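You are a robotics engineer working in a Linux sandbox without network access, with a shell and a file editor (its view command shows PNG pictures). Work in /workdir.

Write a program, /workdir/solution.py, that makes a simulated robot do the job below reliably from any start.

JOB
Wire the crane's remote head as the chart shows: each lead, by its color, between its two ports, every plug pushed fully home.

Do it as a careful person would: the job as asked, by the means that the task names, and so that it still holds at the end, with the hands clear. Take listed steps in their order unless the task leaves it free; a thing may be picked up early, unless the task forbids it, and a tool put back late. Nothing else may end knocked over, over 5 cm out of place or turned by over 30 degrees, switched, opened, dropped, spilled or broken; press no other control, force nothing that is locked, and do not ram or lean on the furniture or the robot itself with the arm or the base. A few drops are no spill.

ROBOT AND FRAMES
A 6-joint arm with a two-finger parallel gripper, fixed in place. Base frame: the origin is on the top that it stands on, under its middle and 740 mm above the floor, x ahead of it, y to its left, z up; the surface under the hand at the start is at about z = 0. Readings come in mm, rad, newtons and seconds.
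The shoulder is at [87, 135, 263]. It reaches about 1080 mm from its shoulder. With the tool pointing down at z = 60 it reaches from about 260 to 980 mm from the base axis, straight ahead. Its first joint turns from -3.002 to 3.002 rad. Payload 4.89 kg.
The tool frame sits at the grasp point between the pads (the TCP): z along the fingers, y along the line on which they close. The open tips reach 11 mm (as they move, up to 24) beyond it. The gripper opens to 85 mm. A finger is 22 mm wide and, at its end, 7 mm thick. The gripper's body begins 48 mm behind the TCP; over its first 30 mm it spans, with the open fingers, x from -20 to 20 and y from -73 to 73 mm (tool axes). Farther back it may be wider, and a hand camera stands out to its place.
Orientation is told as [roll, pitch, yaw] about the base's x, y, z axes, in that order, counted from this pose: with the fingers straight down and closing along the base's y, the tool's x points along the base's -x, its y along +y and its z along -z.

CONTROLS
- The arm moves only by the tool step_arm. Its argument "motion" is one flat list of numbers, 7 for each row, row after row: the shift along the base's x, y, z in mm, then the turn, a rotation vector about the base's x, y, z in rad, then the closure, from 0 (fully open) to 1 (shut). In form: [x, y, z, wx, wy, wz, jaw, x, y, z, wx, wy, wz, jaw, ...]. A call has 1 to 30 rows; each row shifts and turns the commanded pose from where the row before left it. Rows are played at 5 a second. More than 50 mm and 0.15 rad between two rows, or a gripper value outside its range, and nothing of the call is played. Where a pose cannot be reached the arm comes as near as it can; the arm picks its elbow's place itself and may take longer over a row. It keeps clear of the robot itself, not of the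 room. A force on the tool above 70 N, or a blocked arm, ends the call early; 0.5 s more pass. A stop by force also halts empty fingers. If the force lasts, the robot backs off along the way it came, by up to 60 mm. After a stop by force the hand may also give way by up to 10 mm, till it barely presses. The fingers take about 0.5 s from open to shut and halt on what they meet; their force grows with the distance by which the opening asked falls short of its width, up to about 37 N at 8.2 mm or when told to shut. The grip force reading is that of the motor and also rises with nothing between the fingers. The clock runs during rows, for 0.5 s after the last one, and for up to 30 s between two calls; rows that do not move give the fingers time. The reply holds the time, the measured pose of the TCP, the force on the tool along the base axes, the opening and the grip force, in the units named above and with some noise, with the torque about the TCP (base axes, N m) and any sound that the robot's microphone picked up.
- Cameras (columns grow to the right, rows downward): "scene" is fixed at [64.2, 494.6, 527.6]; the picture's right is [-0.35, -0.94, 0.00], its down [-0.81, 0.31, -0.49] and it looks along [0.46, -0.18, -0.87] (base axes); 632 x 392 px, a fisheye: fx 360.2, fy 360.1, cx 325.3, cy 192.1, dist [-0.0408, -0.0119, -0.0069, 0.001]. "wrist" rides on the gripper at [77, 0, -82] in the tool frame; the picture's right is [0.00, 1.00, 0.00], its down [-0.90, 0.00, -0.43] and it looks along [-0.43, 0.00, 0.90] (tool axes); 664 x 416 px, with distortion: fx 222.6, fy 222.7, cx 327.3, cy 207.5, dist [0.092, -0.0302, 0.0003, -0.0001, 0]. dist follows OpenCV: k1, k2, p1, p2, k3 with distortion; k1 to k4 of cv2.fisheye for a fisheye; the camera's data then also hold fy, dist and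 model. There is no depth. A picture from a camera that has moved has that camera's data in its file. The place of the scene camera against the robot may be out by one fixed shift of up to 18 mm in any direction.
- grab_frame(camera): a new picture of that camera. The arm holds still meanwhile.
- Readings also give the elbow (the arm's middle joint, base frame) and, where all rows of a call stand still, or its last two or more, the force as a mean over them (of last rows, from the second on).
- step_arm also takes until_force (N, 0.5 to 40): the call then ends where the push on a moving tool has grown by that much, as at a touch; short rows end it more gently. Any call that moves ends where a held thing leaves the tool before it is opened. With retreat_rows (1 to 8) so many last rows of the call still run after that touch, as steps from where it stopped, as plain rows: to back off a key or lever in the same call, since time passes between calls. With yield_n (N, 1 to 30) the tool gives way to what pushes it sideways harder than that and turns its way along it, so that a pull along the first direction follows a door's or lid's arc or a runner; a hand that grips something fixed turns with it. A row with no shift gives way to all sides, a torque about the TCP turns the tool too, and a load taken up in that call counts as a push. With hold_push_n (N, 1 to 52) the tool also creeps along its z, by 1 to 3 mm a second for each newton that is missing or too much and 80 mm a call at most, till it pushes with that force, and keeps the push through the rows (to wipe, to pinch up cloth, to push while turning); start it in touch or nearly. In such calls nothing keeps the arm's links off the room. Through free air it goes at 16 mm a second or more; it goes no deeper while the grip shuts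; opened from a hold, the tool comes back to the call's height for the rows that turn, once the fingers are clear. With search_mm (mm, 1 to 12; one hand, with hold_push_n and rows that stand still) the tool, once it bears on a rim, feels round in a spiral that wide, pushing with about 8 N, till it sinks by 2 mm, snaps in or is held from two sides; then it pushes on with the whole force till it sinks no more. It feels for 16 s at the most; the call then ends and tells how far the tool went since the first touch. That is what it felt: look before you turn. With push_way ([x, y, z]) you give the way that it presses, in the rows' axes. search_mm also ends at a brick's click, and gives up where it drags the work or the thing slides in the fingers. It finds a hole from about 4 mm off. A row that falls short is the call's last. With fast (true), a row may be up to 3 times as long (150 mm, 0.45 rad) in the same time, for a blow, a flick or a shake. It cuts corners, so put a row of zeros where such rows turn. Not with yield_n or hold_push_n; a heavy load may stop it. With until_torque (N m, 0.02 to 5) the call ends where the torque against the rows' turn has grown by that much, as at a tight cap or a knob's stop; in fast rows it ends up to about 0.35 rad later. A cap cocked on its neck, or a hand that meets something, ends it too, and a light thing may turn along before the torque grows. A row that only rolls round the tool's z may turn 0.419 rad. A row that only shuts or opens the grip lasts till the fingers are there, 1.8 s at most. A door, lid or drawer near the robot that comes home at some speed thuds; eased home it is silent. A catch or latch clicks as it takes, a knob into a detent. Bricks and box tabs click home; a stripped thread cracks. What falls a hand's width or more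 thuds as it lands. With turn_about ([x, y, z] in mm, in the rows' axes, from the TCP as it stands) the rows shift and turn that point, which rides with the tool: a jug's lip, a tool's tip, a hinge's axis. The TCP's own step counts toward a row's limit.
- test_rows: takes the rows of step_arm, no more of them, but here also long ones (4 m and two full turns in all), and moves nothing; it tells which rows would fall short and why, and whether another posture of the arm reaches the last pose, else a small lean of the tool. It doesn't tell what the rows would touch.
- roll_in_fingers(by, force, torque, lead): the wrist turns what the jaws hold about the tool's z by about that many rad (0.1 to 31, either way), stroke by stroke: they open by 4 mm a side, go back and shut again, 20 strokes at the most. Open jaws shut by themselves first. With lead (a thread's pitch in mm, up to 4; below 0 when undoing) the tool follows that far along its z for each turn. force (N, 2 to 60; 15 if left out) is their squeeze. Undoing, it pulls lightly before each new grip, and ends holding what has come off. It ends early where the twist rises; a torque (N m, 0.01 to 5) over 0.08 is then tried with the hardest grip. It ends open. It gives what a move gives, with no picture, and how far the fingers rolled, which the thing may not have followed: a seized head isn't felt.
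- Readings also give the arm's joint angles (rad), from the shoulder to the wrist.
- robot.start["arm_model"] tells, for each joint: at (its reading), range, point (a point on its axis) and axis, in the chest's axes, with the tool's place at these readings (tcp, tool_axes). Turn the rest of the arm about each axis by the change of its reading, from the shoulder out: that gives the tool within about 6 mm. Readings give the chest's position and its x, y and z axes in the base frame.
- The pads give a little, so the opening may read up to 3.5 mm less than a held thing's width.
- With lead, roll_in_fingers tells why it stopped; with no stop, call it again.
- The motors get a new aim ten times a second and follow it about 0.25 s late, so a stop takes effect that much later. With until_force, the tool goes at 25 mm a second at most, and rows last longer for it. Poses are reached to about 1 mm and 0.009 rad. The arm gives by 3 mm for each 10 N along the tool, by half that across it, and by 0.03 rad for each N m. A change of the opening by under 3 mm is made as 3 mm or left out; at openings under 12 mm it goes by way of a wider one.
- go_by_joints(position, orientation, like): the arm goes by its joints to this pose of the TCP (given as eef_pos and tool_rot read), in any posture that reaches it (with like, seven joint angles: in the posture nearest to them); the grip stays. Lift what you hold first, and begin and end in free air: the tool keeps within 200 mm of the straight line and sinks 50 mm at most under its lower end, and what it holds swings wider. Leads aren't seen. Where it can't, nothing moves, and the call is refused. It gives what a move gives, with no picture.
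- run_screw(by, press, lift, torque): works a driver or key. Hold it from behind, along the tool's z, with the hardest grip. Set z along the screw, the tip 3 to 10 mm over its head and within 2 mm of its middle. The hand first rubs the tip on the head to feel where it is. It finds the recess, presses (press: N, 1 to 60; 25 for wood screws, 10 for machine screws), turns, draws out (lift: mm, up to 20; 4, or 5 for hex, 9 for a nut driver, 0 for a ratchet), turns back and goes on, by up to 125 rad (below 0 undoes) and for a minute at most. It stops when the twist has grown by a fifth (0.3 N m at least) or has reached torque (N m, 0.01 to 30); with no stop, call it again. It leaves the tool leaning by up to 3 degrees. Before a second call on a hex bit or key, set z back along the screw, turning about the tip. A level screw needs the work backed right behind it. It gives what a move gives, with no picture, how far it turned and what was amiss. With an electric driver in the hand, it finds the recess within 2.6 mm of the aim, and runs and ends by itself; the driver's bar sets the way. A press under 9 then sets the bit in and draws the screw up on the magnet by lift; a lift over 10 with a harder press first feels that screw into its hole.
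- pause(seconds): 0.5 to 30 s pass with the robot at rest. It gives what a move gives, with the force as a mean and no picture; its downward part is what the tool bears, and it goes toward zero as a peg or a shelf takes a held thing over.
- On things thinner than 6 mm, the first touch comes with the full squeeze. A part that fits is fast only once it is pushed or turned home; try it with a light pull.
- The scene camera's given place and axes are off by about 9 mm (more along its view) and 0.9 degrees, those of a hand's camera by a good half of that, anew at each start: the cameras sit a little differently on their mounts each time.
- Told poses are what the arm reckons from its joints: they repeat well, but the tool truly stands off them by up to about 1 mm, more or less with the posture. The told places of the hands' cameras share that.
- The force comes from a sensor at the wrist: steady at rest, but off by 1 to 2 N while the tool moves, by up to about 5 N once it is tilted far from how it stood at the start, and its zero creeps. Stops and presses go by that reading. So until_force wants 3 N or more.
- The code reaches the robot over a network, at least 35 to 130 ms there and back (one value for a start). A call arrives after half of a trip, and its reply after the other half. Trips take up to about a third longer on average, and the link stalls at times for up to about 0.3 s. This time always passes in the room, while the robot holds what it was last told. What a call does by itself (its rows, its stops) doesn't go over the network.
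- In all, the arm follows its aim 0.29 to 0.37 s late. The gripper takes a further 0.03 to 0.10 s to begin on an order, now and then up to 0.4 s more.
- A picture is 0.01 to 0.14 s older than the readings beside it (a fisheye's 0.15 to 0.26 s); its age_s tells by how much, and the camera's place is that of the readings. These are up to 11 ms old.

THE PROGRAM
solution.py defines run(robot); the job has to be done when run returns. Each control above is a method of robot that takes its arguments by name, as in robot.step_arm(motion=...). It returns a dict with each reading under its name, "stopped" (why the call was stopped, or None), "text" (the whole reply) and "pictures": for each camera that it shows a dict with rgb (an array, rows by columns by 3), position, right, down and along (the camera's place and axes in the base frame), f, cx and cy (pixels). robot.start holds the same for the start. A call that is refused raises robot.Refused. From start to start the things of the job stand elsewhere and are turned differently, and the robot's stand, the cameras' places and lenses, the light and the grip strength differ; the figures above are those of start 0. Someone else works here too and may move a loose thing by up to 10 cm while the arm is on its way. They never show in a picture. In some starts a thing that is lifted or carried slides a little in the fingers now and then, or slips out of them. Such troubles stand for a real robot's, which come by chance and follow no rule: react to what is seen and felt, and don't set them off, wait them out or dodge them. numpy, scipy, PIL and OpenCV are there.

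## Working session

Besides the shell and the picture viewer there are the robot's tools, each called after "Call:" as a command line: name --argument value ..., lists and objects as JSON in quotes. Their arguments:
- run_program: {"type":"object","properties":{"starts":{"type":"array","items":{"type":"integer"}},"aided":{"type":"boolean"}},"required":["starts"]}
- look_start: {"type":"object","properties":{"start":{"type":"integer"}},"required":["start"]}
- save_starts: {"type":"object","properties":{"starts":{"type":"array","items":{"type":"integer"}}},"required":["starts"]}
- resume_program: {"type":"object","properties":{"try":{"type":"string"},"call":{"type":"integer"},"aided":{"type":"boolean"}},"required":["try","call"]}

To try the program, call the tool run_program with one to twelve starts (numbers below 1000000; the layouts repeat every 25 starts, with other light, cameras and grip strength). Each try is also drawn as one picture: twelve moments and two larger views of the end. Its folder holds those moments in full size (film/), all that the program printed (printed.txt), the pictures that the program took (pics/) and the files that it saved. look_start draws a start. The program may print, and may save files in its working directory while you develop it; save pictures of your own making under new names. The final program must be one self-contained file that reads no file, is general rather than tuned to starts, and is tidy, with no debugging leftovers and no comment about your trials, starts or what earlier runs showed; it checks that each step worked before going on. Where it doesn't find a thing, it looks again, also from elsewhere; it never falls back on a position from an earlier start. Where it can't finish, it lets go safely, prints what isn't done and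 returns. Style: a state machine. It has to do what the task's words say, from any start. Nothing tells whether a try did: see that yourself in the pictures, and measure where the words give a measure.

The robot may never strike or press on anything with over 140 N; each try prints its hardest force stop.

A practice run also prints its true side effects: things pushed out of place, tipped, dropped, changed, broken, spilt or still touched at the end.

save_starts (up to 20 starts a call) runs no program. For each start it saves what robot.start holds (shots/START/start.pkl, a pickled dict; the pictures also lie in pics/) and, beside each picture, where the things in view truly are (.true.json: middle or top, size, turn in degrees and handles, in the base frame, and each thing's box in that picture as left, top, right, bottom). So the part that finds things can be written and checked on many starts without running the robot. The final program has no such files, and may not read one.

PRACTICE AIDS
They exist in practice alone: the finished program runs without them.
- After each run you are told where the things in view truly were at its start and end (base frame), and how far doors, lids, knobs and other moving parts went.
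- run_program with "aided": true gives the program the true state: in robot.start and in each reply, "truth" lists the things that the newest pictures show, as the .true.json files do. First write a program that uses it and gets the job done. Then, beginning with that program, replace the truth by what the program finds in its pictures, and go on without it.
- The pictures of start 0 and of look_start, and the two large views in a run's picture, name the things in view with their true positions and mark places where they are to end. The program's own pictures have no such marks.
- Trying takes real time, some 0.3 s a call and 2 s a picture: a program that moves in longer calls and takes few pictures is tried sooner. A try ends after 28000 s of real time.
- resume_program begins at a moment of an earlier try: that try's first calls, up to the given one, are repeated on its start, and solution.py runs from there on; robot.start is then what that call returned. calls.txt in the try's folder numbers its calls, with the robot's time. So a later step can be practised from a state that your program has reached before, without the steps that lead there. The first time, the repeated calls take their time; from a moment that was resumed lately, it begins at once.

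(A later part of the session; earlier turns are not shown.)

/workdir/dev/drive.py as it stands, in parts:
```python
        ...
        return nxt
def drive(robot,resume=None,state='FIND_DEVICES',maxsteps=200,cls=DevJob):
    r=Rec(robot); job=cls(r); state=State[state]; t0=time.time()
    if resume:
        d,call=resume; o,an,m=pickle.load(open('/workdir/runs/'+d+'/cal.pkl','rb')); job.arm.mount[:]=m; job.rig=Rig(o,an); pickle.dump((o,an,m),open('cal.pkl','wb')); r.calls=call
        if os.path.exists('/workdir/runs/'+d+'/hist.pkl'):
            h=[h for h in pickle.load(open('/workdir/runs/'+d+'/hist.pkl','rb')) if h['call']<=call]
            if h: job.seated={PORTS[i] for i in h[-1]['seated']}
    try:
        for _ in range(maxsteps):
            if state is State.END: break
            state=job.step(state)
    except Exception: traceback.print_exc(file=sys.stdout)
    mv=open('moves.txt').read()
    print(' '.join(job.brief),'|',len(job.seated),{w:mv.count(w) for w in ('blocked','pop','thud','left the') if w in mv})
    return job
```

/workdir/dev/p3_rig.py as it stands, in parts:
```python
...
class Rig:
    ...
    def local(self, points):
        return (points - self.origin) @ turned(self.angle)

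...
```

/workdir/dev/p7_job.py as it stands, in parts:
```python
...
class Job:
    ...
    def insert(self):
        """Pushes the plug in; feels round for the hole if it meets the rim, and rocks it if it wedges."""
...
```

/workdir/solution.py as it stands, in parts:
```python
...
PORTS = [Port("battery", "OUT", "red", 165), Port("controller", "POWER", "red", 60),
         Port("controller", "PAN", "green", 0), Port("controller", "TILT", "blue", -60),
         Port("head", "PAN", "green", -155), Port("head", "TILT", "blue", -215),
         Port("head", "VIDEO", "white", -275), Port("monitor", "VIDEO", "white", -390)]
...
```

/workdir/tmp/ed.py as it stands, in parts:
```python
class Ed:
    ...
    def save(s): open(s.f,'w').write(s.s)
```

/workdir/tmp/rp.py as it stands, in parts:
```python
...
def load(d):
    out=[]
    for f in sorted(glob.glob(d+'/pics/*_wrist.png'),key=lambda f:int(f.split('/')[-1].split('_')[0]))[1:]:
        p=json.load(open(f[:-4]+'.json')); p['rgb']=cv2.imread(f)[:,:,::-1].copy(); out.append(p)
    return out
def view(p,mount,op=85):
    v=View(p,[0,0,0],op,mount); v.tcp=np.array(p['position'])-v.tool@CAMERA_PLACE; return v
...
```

View /workdir/tmp/g.png

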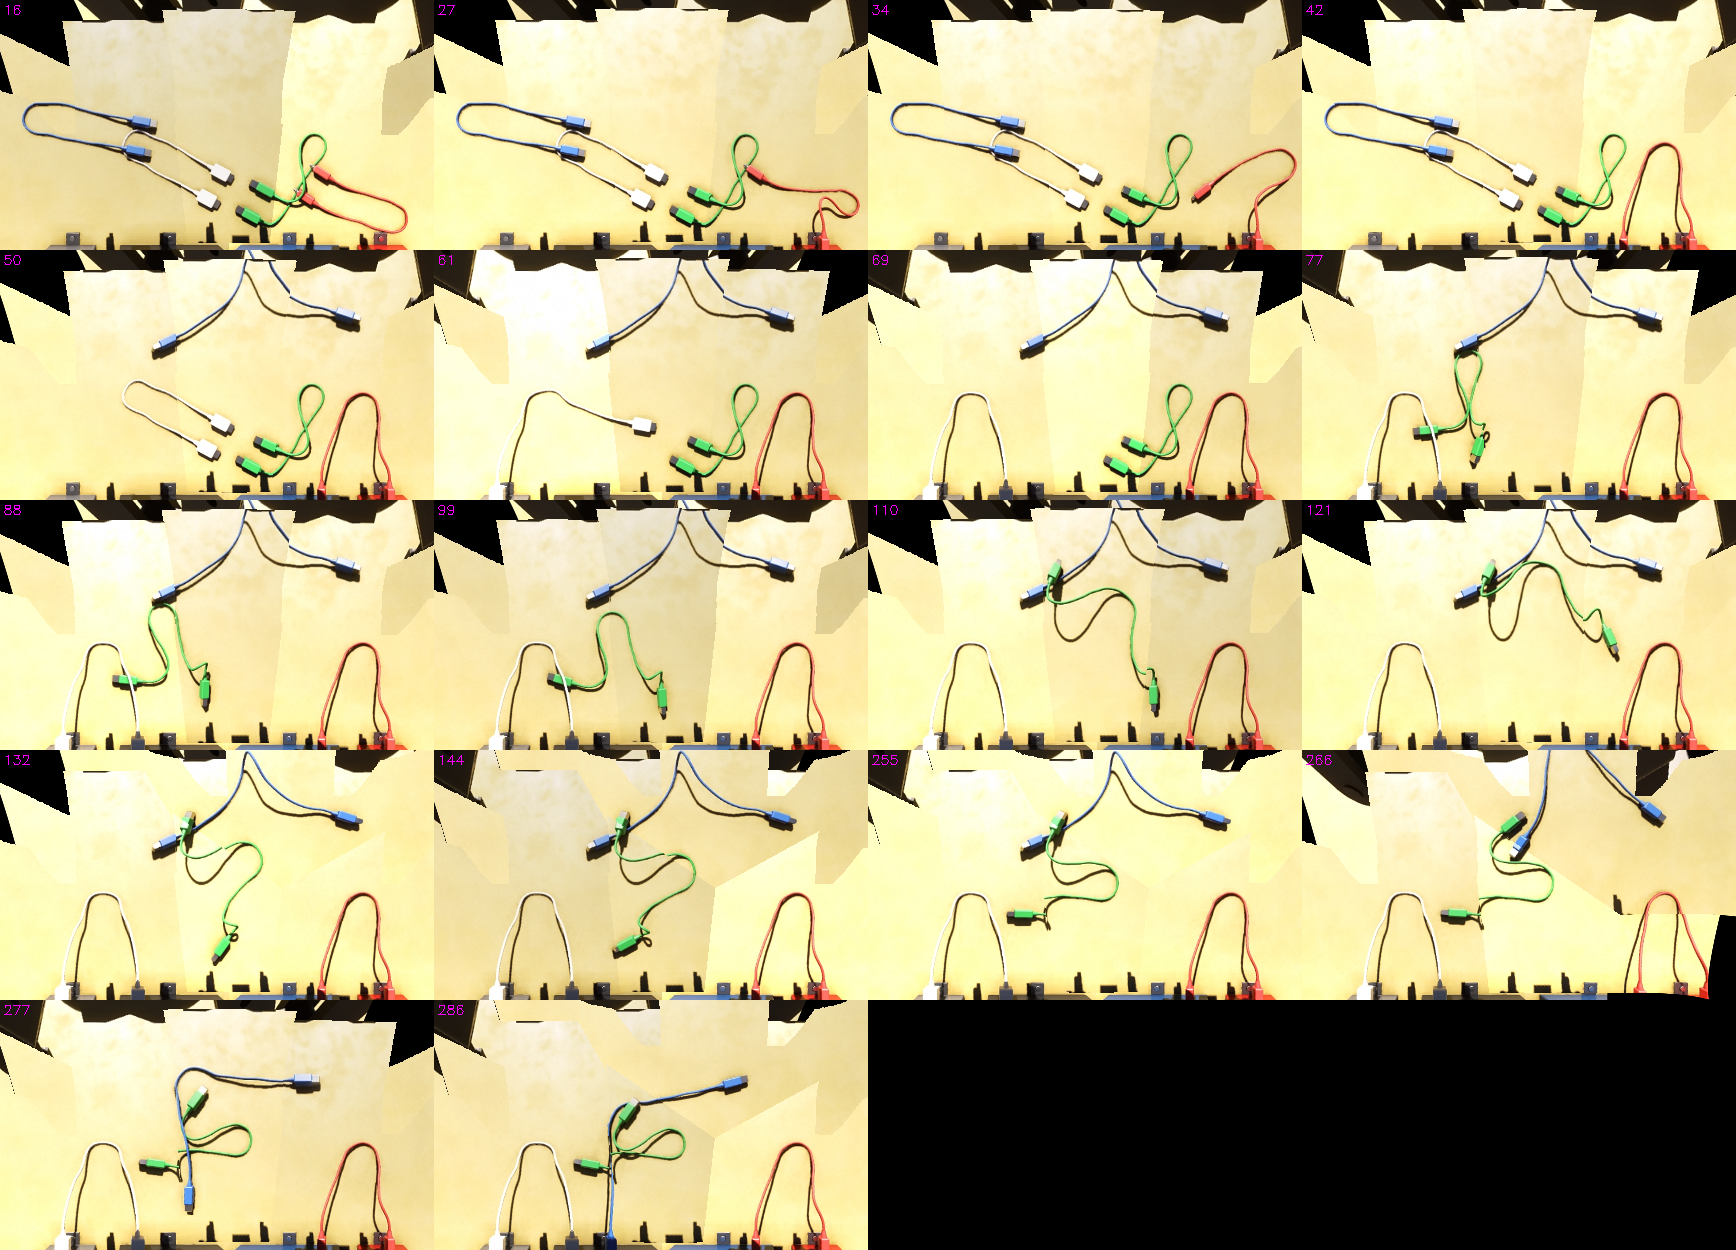

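```bash
cd /workdir && cat > tmp/t1.py <<'EOF'
import sys; sys.path.insert(0,'/workdir')
from tmp.rp import *
d='/workdir/runs/'+sys.argv[1]; P=load(d); o,a,m=pickle.load(open(d+'/cal.pkl','rb')); rig=Rig(o,a)
for i in range(int(sys.argv[2]),int(sys.argv[3])):
    v=view(P[i],m); print(i,rig.local(v.place).round(0).tolist(),end=' ; ')
EOF
python tmp/t1.py 051_start335 110 170; python tmp/seq.py 051_start335 p 150,151,152,153,154,155
```

```text
110 [70.0, 136.0, 259.0] ; 111 [-110.0, 156.0, 258.0] ; 112 [-289.0, 136.0, 258.0] ; 113 [-107.0, 207.0, 167.0] ; 114 [-107.0, 277.0, 168.0] ; 115 [-37.0, 238.0, 167.0] ; 116 [-178.0, 238.0, 167.0] ; 117 [59.0, 72.0, 182.0] ; 118 [-65.0, 68.0, 182.0] ; 119 [-6.0, 160.0, 166.0] ; 120 [-4.0, 91.0, 159.0] ; 121 [70.0, 136.0, 258.0] ; 122 [-110.0, 157.0, 258.0] ; 123 [-290.0, 137.0, 257.0] ; 124 [-102.0, 255.0, 167.0] ; 125 [-102.0, 325.0, 168.0] ; 126 [-31.0, 285.0, 167.0] ; 127 [-171.0, 286.0, 167.0] ; 128 [105.0, 185.0, 167.0] ; 129 [-8.0, 135.0, 167.0] ; 130 [5.0, 255.0, 167.0] ; 131 [33.0, 192.0, 159.0] ; 132 [71.0, 137.0, 258.0] ; 133 [-110.0, 157.0, 257.0] ; 134 [-289.0, 137.0, 258.0] ; 135 [-15.0, 294.0, 257.0] ; 136 [-145.0, 197.0, 167.0] ; 137 [-145.0, 268.0, 167.0] ; 138 [-75.0, 227.0, 167.0] ; 139 [-216.0, 228.0, 167.0] ; 140 [-90.0, 72.0, 199.0] ; 141 [-192.0, 98.0, 169.0] ; 142 [-81.0, 145.0, 166.0] ; 143 [-120.0, 88.0, 159.0] ; 144 [-290.0, 136.0, 258.0] ; 145 [-110.0, 156.0, 257.0] ; 146 [70.0, 136.0, 257.0] ; 147 [-17.0, 294.0, 257.0] ; 148 [-161.0, 189.0, 167.0] ; 149 [-161.0, 259.0, 167.0] ; 150 [-91.0, 218.0, 167.0] ; 151 [-231.0, 218.0, 167.0] ; 152 [-169.0, 166.0, 167.0] ; 153 [-109.0, 58.0, 167.0] ; 154 [-231.0, 61.0, 167.0] ; 155 [-172.0, 94.0, 159.0] ; 156 [-290.0, 138.0, 259.0] ; 157 [-110.0, 157.0, 258.0] ;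 158 [70.0, 137.0, 258.0] ; 159 [-16.0, 294.0, 258.0] ; 160 [9.0, 213.0, 258.0] ; 161 [-168.0, 205.0, 168.0] ; 162 [-168.0, 275.0, 168.0] ; 163 [-99.0, 234.0, 167.0] ; 164 [-147.0, 223.0, 167.0] ; 165 [-173.0, 101.0, 167.0] ; 166 [-262.0, 185.0, 167.0] ; 167 [-197.0, 171.0, 159.0] ; 168 [-291.0, 138.0, 257.0] ; 169 [-111.0, 157.0, 257.0] ; 
```

View /workdir/tmp/g.png

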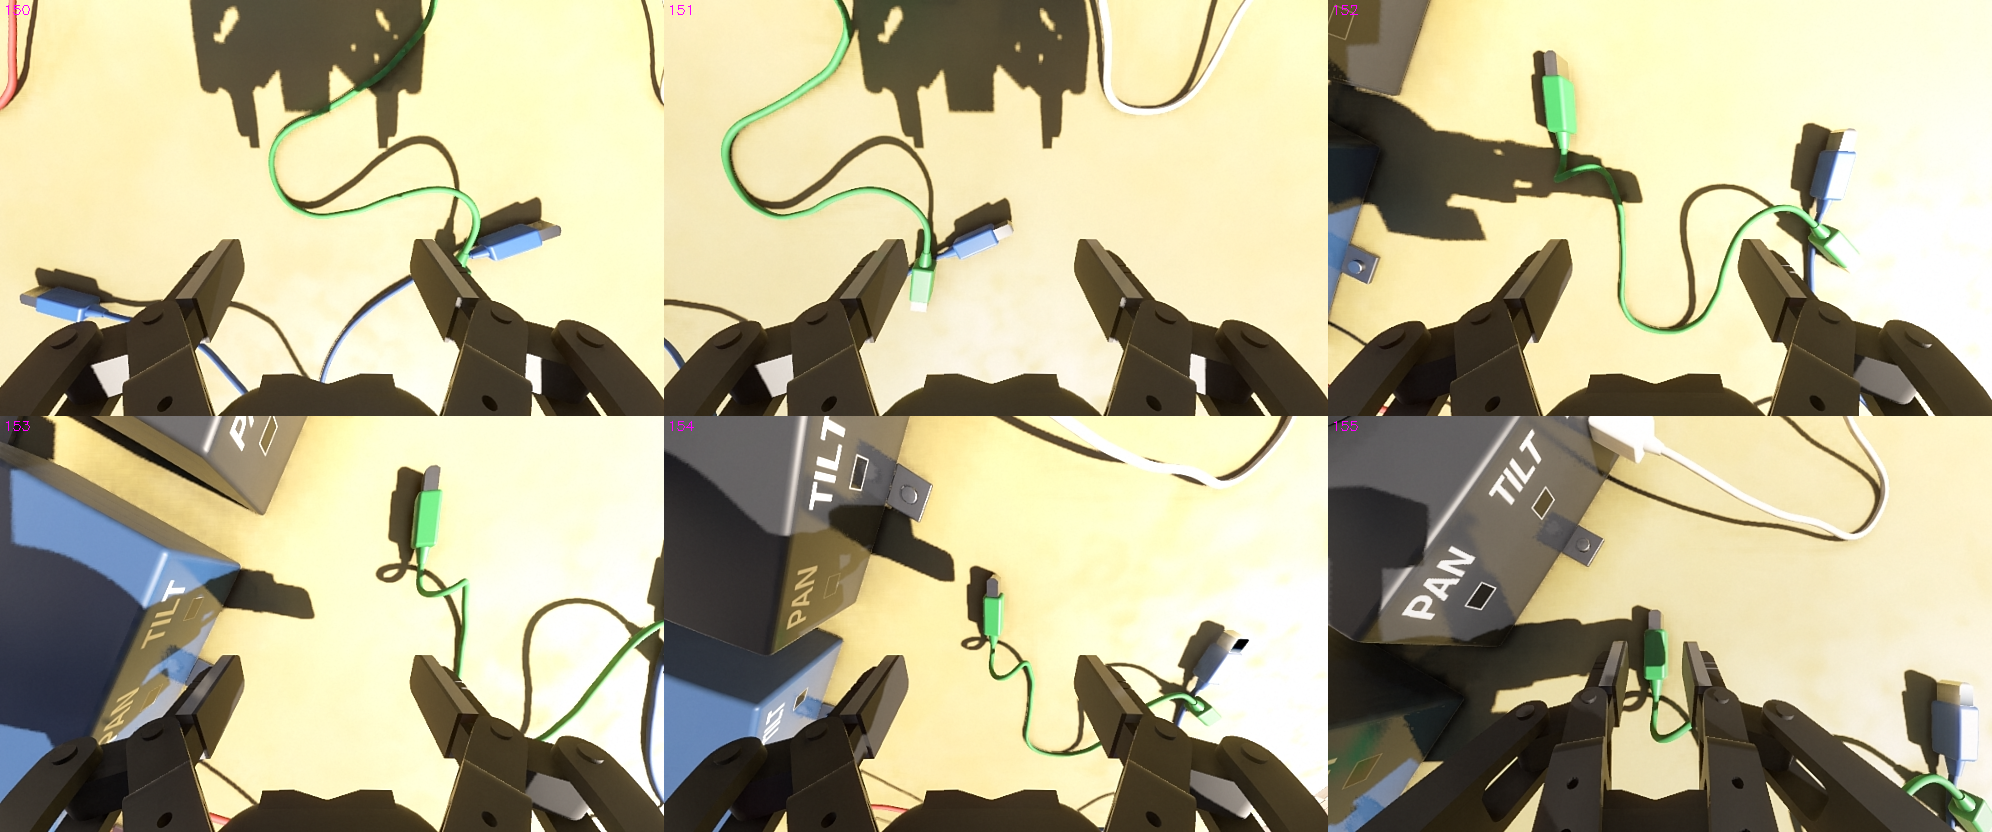

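```bash
cd /workdir && cat > tmp/mkres.py <<'EOF'
import sys
run,call,seated,steps=sys.argv[1],int(sys.argv[2]),sys.argv[3],int(sys.argv[4]); state=sys.argv[5] if len(sys.argv)>5 else 'SURVEY'
open('/workdir/solution.py','w').write('''import sys; sys.path.insert(0,"/workdir")
from dev.drive import *
def run(robot):
    drive(robot,resume=(%r,%d),state=%r,maxsteps=%d,seated=%r)
'''%(run,call,state,steps,seated))
EOF
python - <<'EOF'
import sys; sys.path.insert(0,'/workdir')
from tmp.ed import Ed
e=Ed('/workdir/dev/drive.py')
e.sub("maxsteps=200,cls=DevJob):","maxsteps=200,cls=DevJob,seated=''):")
e.sub("    try:\n        for _ in range(maxsteps):","    job.seated|={p for p in PORTS if p.colour[0] in seated or str(PORTS.index(p)) in seated}\n    try:\n        for _ in range(maxsteps):")
e.save()
EOF
python tmp/mkres.py 051_start335 274 rw 14; python tmp/seq.py 051_start343 p 93,94,99,100,101,102
```

```text
(no output)
```

View /workdir/tmp/g.png

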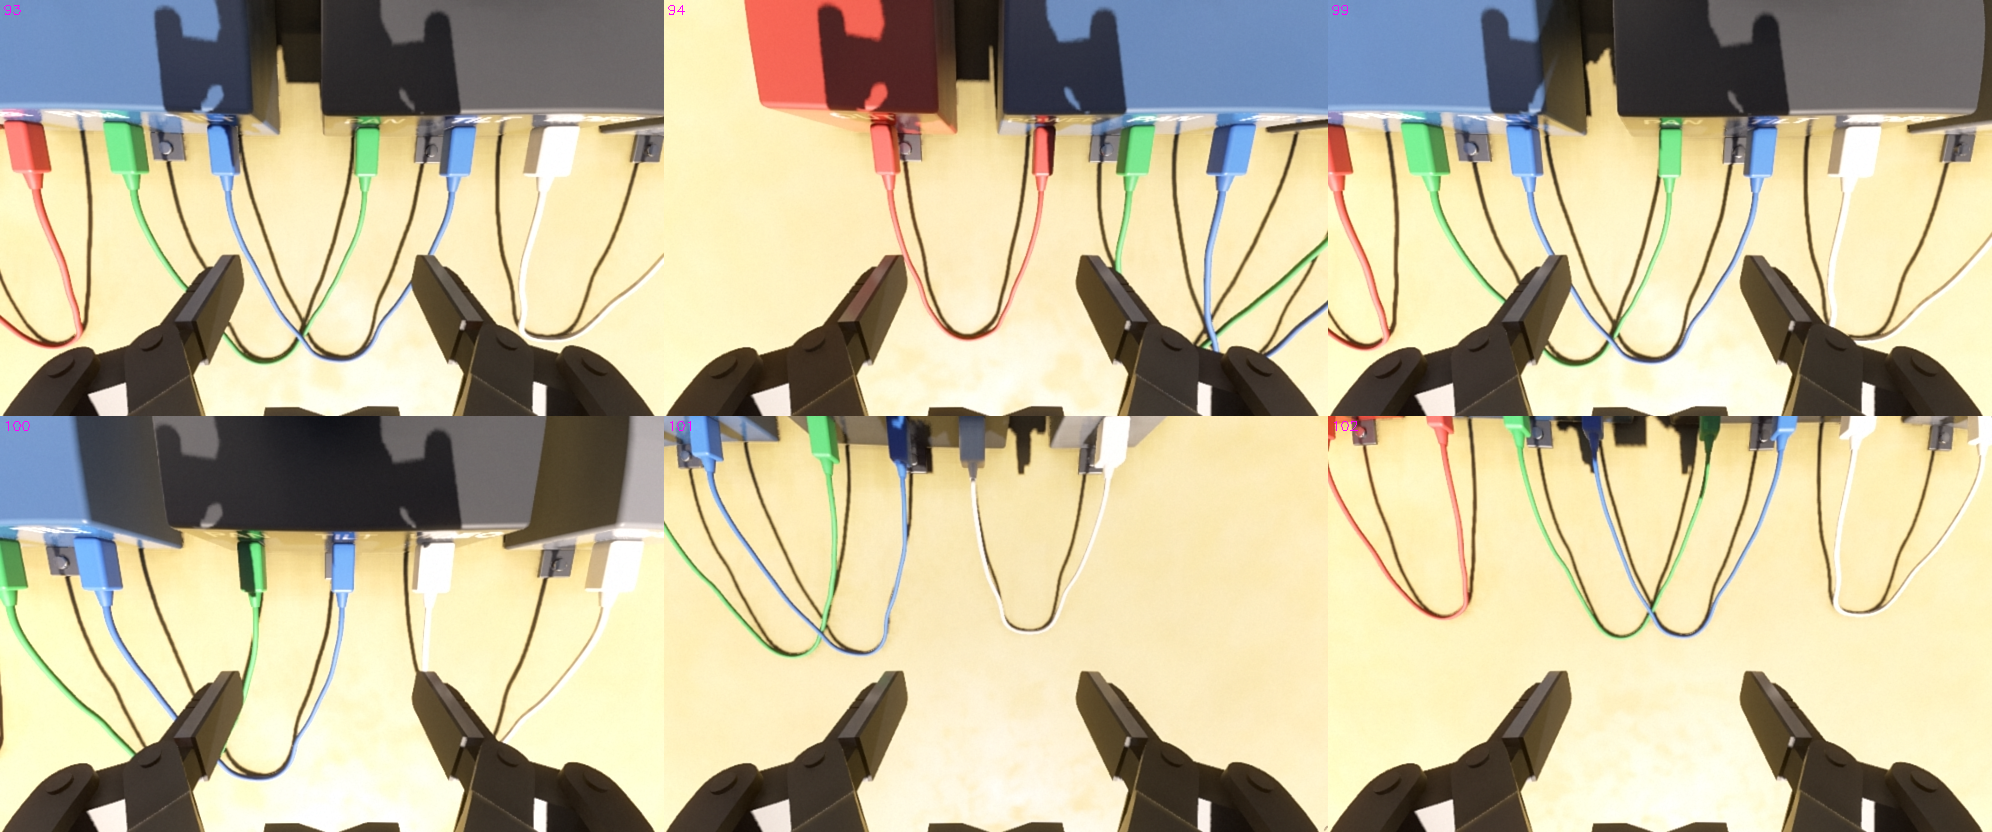

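Call:
resume_program --try "051_start335" --call 274 --aided true

```text
start 335: the program ran to its end; ended at 599 s after 82 calls; force stops 0; side effects: none; picture: runs/052_start335/film.png
truly, at the start (base frame, mm): red lead middle [293.0, -830.0, 3.0]; red plug middle [363.0, -744.0, 7.0], turned -33.0 degrees; red plug middle [320.0, -716.0, 7.0], turned -33.0 degrees; green lead middle [350.0, -709.0, 7.0]; green plug middle [334.0, -639.0, 7.0], turned -28.0 degrees; green plug middle [288.0, -614.0, 7.0], turned -28.0 degrees; blue lead middle [449.0, -298.0, 3.0]; blue plug middle [450.0, -429.0, 7.0], turned 169.0 degrees; blue plug middle [399.0, -419.0, 7.0], turned 169.0 degrees; white lead middle [389.0, -459.0, 3.0]; white plug middle [359.0, -570.0, 6.0], turned 152.0 degrees; white plug middle [313.0, -546.0, 6.0], turned 152.0 degrees
truly, at the end (base frame, mm): red lead middle [347.0, -809.0, 23.0]; red plug middle [241.0, -750.0, 40.0], turned 90.0 degrees; red plug middle [241.0, -855.0, 40.0], turned 91.0 degrees; green lead middle [365.0, -609.0, 15.0]; green plug middle [357.0, -505.0, 7.0], turned -37.0 degrees; green plug middle [239.0, -690.0, 40.0], turned 90.0 degrees; blue lead middle [588.0, -619.0, 15.0]; blue plug middle [512.0, -452.0, 7.0], turned 113.0 degrees; blue plug middle [548.0, -795.0, 7.0], turned -40.0 degrees; white lead middle [349.0, -357.0, 21.0]; white plug middle [242.0, -415.0, 40.0], turned 90.0 degrees; white plug middle [242.0, -300.0, 40.0], turned 90.0 degrees; wiring chart middle [-16.0, -544.0, 183.0], turned 88.0 degrees
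g:slid G | 5 {}
```

```bash
cd /workdir && ls && ls dev tmp && wc -l dev/p*.py && ps aux | grep -v grep | grep -E "free|sleep" | head
```

```text
dev
old
pics
runs
shots
solution.py
start0
tmp
dev:
__pycache__
drive.py
lib.py
p1_base.py
p2_arm.py
p3_rig.py
p4_ports.py
p5_plugs.py
p6_hand.py
p7_job.py
xa.py
xb.py

tmp:
a1.py
a2.py
a3.py
a4.py
a5.py
a6.py
a7.py
a8.py
a9.py
b1.py
b2.py
b3.py
b4.py
b5.py
b6.py
b7.py
build.sh
c1.py
c2.py
c3.py
c310.pkl
c4.py
c9.py
cal.pkl
cal0.npy
cam.py
ch.py
cs.npy
cs.py
cs2.py
d1.py
d2.py
d3.py
dep.py
e1.py
ed.py
fl.py
fl2.py
fr.py
g.png
g1.png
g2.png
gl.py
gl2.py
grid.py
lay.py
lg.py
m0.png
m1.png
m2.png
m3.png
m4.png
mem.txt
mkcal.py
mkres.py
mont.py
mont2.py
mos.py
pk.txt
plan.py
plan2.py
pm.py
rp.py
se.py
seat.py
seq.py
sol_drive.py
sol_roll.py
st.py
sv.py
t1.py
t2.py
t3.py
t4.py
t5.py
top.py
tr.py
tr2.py
trace_proto.py
unused.py
v.py
wv.py
  111 dev/p1_base.py
  127 dev/p2_arm.py
   67 dev/p3_rig.py
  105 dev/p4_ports.py
  316 dev/p5_plugs.py
  207 dev/p6_hand.py
  761 dev/p7_job.py
 1694 total
root         6  0.0  0.0      0     0 ?        I<   06:37   0:00 [kworker/R-kvfree_rcu_reclaim]
root        38  0.0  0.0      0     0 ?        I<   06:37   0:00 [kworker/R-bpf_arena_free]
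agent    27282  0.0  0.0   7696  3324 ?        S    17:18   0:00 sleep 10
```

```bash
cd /workdir && cat dev/p6*.py
```

```text
# ---------------------------------------------------------------- the hand among the things

# Boxes round the row, the head's camera, the screen, the joystick and the chart: u, half width, front v, top.
FIXTURES = [(-110, 330, 0, DEVICE_TOP), (-220, 80, -35, 190), (-390, 80, -80, 190), (0, 25, -62, 140),
            (-110, 240, -140, 120), (-110, 240, -200, 240), (-110, 240, -260, 380)]
LINK_RADIUS = 52.0
WRIST_RANGE = 2.85
FINGER_WIDTH, FINGER_THICKNESS = 22.0, 7.5
# Ways to hold a plug: with the camera ahead of it or not, the hand's lean, and what speaks against it.
HOLDS = [(False, 0, 0), (False, 20, 15), (True, -33, 20), (True, -18, 30), (True, 0, 35)]
ROLLS = (0, -7, 7, -13, 13, -19, 19)


@cache
def hand_hull(opening):
    """Points on the outside of the hand and its camera, with x ahead and z up the tool."""
    tip, gap = -finger_reach(opening), opening / 2
    knuckle = np.interp(opening, [0, 40, 85], [63, 68, 74])
    outline = np.array([[11, gap + 7.5, tip], [11, gap + 10, tip + 20], [20, gap + 31, tip + 42],
                        [20, knuckle, 66], [20, knuckle, 90]])
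    edge = np.concatenate([np.linspace(low, high, 6) for low, high in zip(outline, outline[1:])])
    fingers = [edge * [x, y, 1] for x in (-1, 0, 1) for y in (-1, 1)]
    body = [radius * heading(turn) + height * UP for turn in np.arange(12) * np.pi / 6
            for radius, height in ((42, 70), (42, 150), (55, 160), (55, 250))]
    camera = prism(-105, -55, 50, 40) + 97 * UP
    return np.concatenate(fingers + [body, camera])


def arm_joints(place, axes):
    """The shoulder, the three joints of the wrist and the elbow's axis, with the tool at this pose."""
    last = place + 242 * axes[:, 2]
    left = heading(Arm.free_yaw(last) + np.pi / 2)
    link = np.cross(left, axes[:, 2])
    middle = last - 100 * link / np.linalg.norm(link)
    return SHOULDER + 7 * left, middle - 127 * left, middle, last, left


def arm_spine(place, axes):
    """Points along the forearm and the wrist."""
    shoulder, first, middle, last, left = arm_joints(place, axes)
    span = np.linalg.norm(first - shoulder)
    way = (first - shoulder) / span
    along = (UPPER_ARM ** 2 - FOREARM ** 2 + span ** 2) / (2 * span)
    elbow = shoulder + along * way + np.sqrt(max(0, UPPER_ARM ** 2 - along ** 2)) * np.cross(way, left)
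    return np.concatenate([np.linspace(elbow, first, 10), np.linspace(first - 15 * left, middle, 5), [last]])


def overreach(place, angles):
    """How far a pose lies beyond the arm's easy reach."""
    shoulder, first, *_ = arm_joints(place, turned(*angles))
    return max(0.0, np.linalg.norm(first - shoulder) - (UPPER_ARM + FOREARM - 25))


def within_reach(place, angles):
    """The place, drawn toward the shoulder at its height as far as the arm needs it."""
    way = (SHOULDER - place) * [1, 1, 0]
    return place + 1.25 * overreach(place, angles) * way / np.linalg.norm(way)


def clearance(rig, place, angles, opening, seated=()):
    """The least distance of hand and arm from the devices and the seated plugs, and of the arm from the table."""
    boxes = FIXTURES + [(port.u, 11, 48, PORT_HEIGHT + 8) for port in seated]
    middle, half, front, top = np.array(boxes).T[..., None]

    def beyond(points):
        u, v, z = rig.local(points).T
        return np.array([abs(u - middle) - half, v - front, z - top])

    axes = turned(*angles)
    spine = arm_spine(place, axes)
    return min(beyond(place + hand_hull(round(opening)) @ axes.T).max(0).min(),
               min(np.linalg.norm(np.maximum(beyond(spine), 0), axis=0).min(), spine[:, 2].min()) - LINK_RADIUS)


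def finger_drop(axes, opening):
    """How far the lowest corner of the fingertips lies under their middle."""
    return np.abs(axes[2, :2]) @ [FINGER_WIDTH / 2, opening / 2 + FINGER_THICKNESS]


def clutter(points, surveys):
    """How surely something lies at each point: it is free if any view shows bare table behind it."""
    return 1 - np.max([sample(survey.bare, survey.view.project(points)) for survey in surveys], 0)


def covered(points, surveys):
    """How surely something lies on the table at each point, or no view shows it."""
    shown, bare = np.moveaxis([[sample(layer, survey.view.project(points)) for layer in (survey.table, survey.bare)]
                               for survey in surveys], 1, 0)
    return np.maximum((shown - bare).max(0), 1 - shown.max(0))


def in_loop(rig, colour, point):
    """Whether a point lies where the loop of that lead will come to lie."""
    one, other = (port.u for port in PORTS if port.colour == colour)
    u, v, _ = rig.local(point)
    return np.hypot((u - (one + other) / 2) / (abs(one - other) / 2 + 45), max(0, v - 60) / 165) < 1


def in_bight(ends, point):
    """Whether a point lies within the bend of a lead whose plugs lie side by side."""
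    if len(ends) < 2 or np.linalg.norm(ends[0].centre - ends[1].centre) > 80:
        return False
    yaw = ends[0].yaw + wrap(ends[1].yaw - ends[0].yaw) / 2
    ahead, beside, _ = (point - (ends[0].centre + ends[1].centre) / 2) @ turned(yaw)
    return -175 < ahead < 0 and abs(beside) < 52


def seated_plug(rig, port, gap=0.0):
    return Plug(port.colour, rig.point(port.u, BODY_LENGTH / 2 + gap, PORT_HEIGHT), rig.inward)


@dataclass(frozen=True, eq=False)
class Hold:
    """How a plug sits between the fingers, and the hand's angles at which it is level and points as it lay."""
    offset: np.ndarray  # of its middle from the TCP, in the hand's axes
    yaw: float
    lean: float
    roll: float


@dataclass(frozen=True, eq=False)
class Grasp:
    """A way to take a plug, or a stretch of cable, by its sides from above."""
    plug: Plug
    yaw: float  # of the hand, counted without wrapping
    lean: float
    roll: float
    back: float  # of the fingertips' middle, behind the body's
    lift: float  # of the fingertips' lowest edge, over the table or what the plug lies on
    opening: float

    @property
    def angles(self):
        return np.array([self.yaw, self.lean, self.roll])

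    @property
    def kind(self):
        return self.plug.colour, np.cos(self.yaw - self.plug.yaw) > 0, self.lean

    @property
    def tip(self):
        floor = max(0.0, self.plug.centre[2] - self.plug.section[1] / 2 - 3)
        height = floor + self.lift + finger_drop(turned(*self.angles), self.opening)
        return (self.plug.centre - self.back * heading(self.plug.yaw)) * [1, 1, 0] + height * UP

    @property
    def place(self):
        return self.tip + finger_reach(self.plug.section[0]) * turned(*self.angles)[:, 2]

    @property
    def overlap(self):
        """How far the higher of the two pads reaches down the plug's side."""
        width, height = self.plug.section
        pad = self.tip[2] + width / 2 * abs(np.sin(self.roll)) - 8 * abs(np.sin(self.lean))
        return self.plug.centre[2] + height / 2 - pad

    def hold(self, place, axes):
        """The hold that results from closing the fingers at this pose; the pads centre the plug but don't roll it."""
        level = turned(self.plug.yaw) @ self.plug.axes.T @ turned(*self.angles)
        yaw, dip, roll = Rotation.from_matrix(level).as_euler("ZYX")
        return Hold((self.plug.centre - place) @ axes * [1, 0, 1], self.yaw + wrap(yaw - self.yaw), -dip, roll)

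    def fouling(self, surveys):
        """About how many cubic mm of other things the fingers would meet as they sink and close."""
        reach = np.arange(self.plug.section[0] / 2 + 3.5, self.opening / 2 + FINGER_THICKNESS + 2, 2)
        swept = np.stack(np.meshgrid(np.arange(-12, 13, 2), np.r_[-reach, reach], np.arange(1, 34, 2)), -1)
        points = self.tip + swept.reshape(-1, 3) @ turned(*self.angles).T
        return 8 * ramp(clutter(points, surveys), 0.35, 0.75).sum()


def across(yaw, lean, roll):
    """The angles of a hand, leaning and rolled by so many degrees, whose fingers close square to yaw."""
    lean, roll = np.radians([lean, roll])
    return yaw - np.arctan(np.sin(lean) * np.tan(roll)), lean, roll


def plugging_grasps(plug, swing, port_place):
    """Grasps from which the wrist can swing the plug into its port, each with what speaks against it."""
    for reverse, lean, drawback in HOLDS:
        yaw = Arm.yaw_near(plug.yaw + swing + np.pi * reverse, port_place) - swing
        if abs(yaw - Arm.free_yaw(plug.centre)) > WRIST_RANGE:
            continue
        for roll, back, lift, play in product(ROLLS, (0, 4, -3, 8), (1.5, 5.5), (15, 9)):
            grasp = Grasp(plug, *across(yaw, lean, roll), 4 - abs(lean) / 9 + back, lift, plug.section[0] + play)
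            if grasp.overlap > 2.5:
                yield grasp, drawback + 6 * abs(roll) + 5 * abs(back) + 40 * (lift > 2) + 25 * (play < 12)


def moving_grasps(plug):
    """Grasps that are good enough to move the plug aside, each with what speaks against it."""
    for half, lean, roll, back, lift, play in product((0.0, np.pi), (0, 25, -25), ROLLS, (2, -6, 10, -14, 18),
                                                      (1.0, 5.5), (9, 15)):
        yaw = Arm.yaw_near(plug.yaw + half, plug.centre)
        grasp = Grasp(plug, *across(yaw, lean, roll), back, lift, plug.section[0] + play)
        if abs(grasp.yaw - Arm.free_yaw(plug.centre)) < WRIST_RANGE and grasp.overlap > 3.5:
            yield grasp, 3 * abs(roll) + 2 * abs(lean) + 5 * abs(back - 2) + 30 * (lift > 2) + 15 * (play < 12)


def cable_grasps(stretches, near):
    """Grasps on stretches of cable, each with what speaks against it."""
    for stretch, half in product(stretches, (0.0, np.pi)):
        grasp = Grasp(stretch, Arm.yaw_near(stretch.yaw + half, stretch.centre), 0.0, 0.0, 0.0, 0.3, 22.0)
        distance = np.linalg.norm((stretch.centre - near)[:2])
        if abs(grasp.yaw - Arm.free_yaw(stretch.centre)) < WRIST_RANGE and distance > 35:
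            yield grasp, 3 * distance
```

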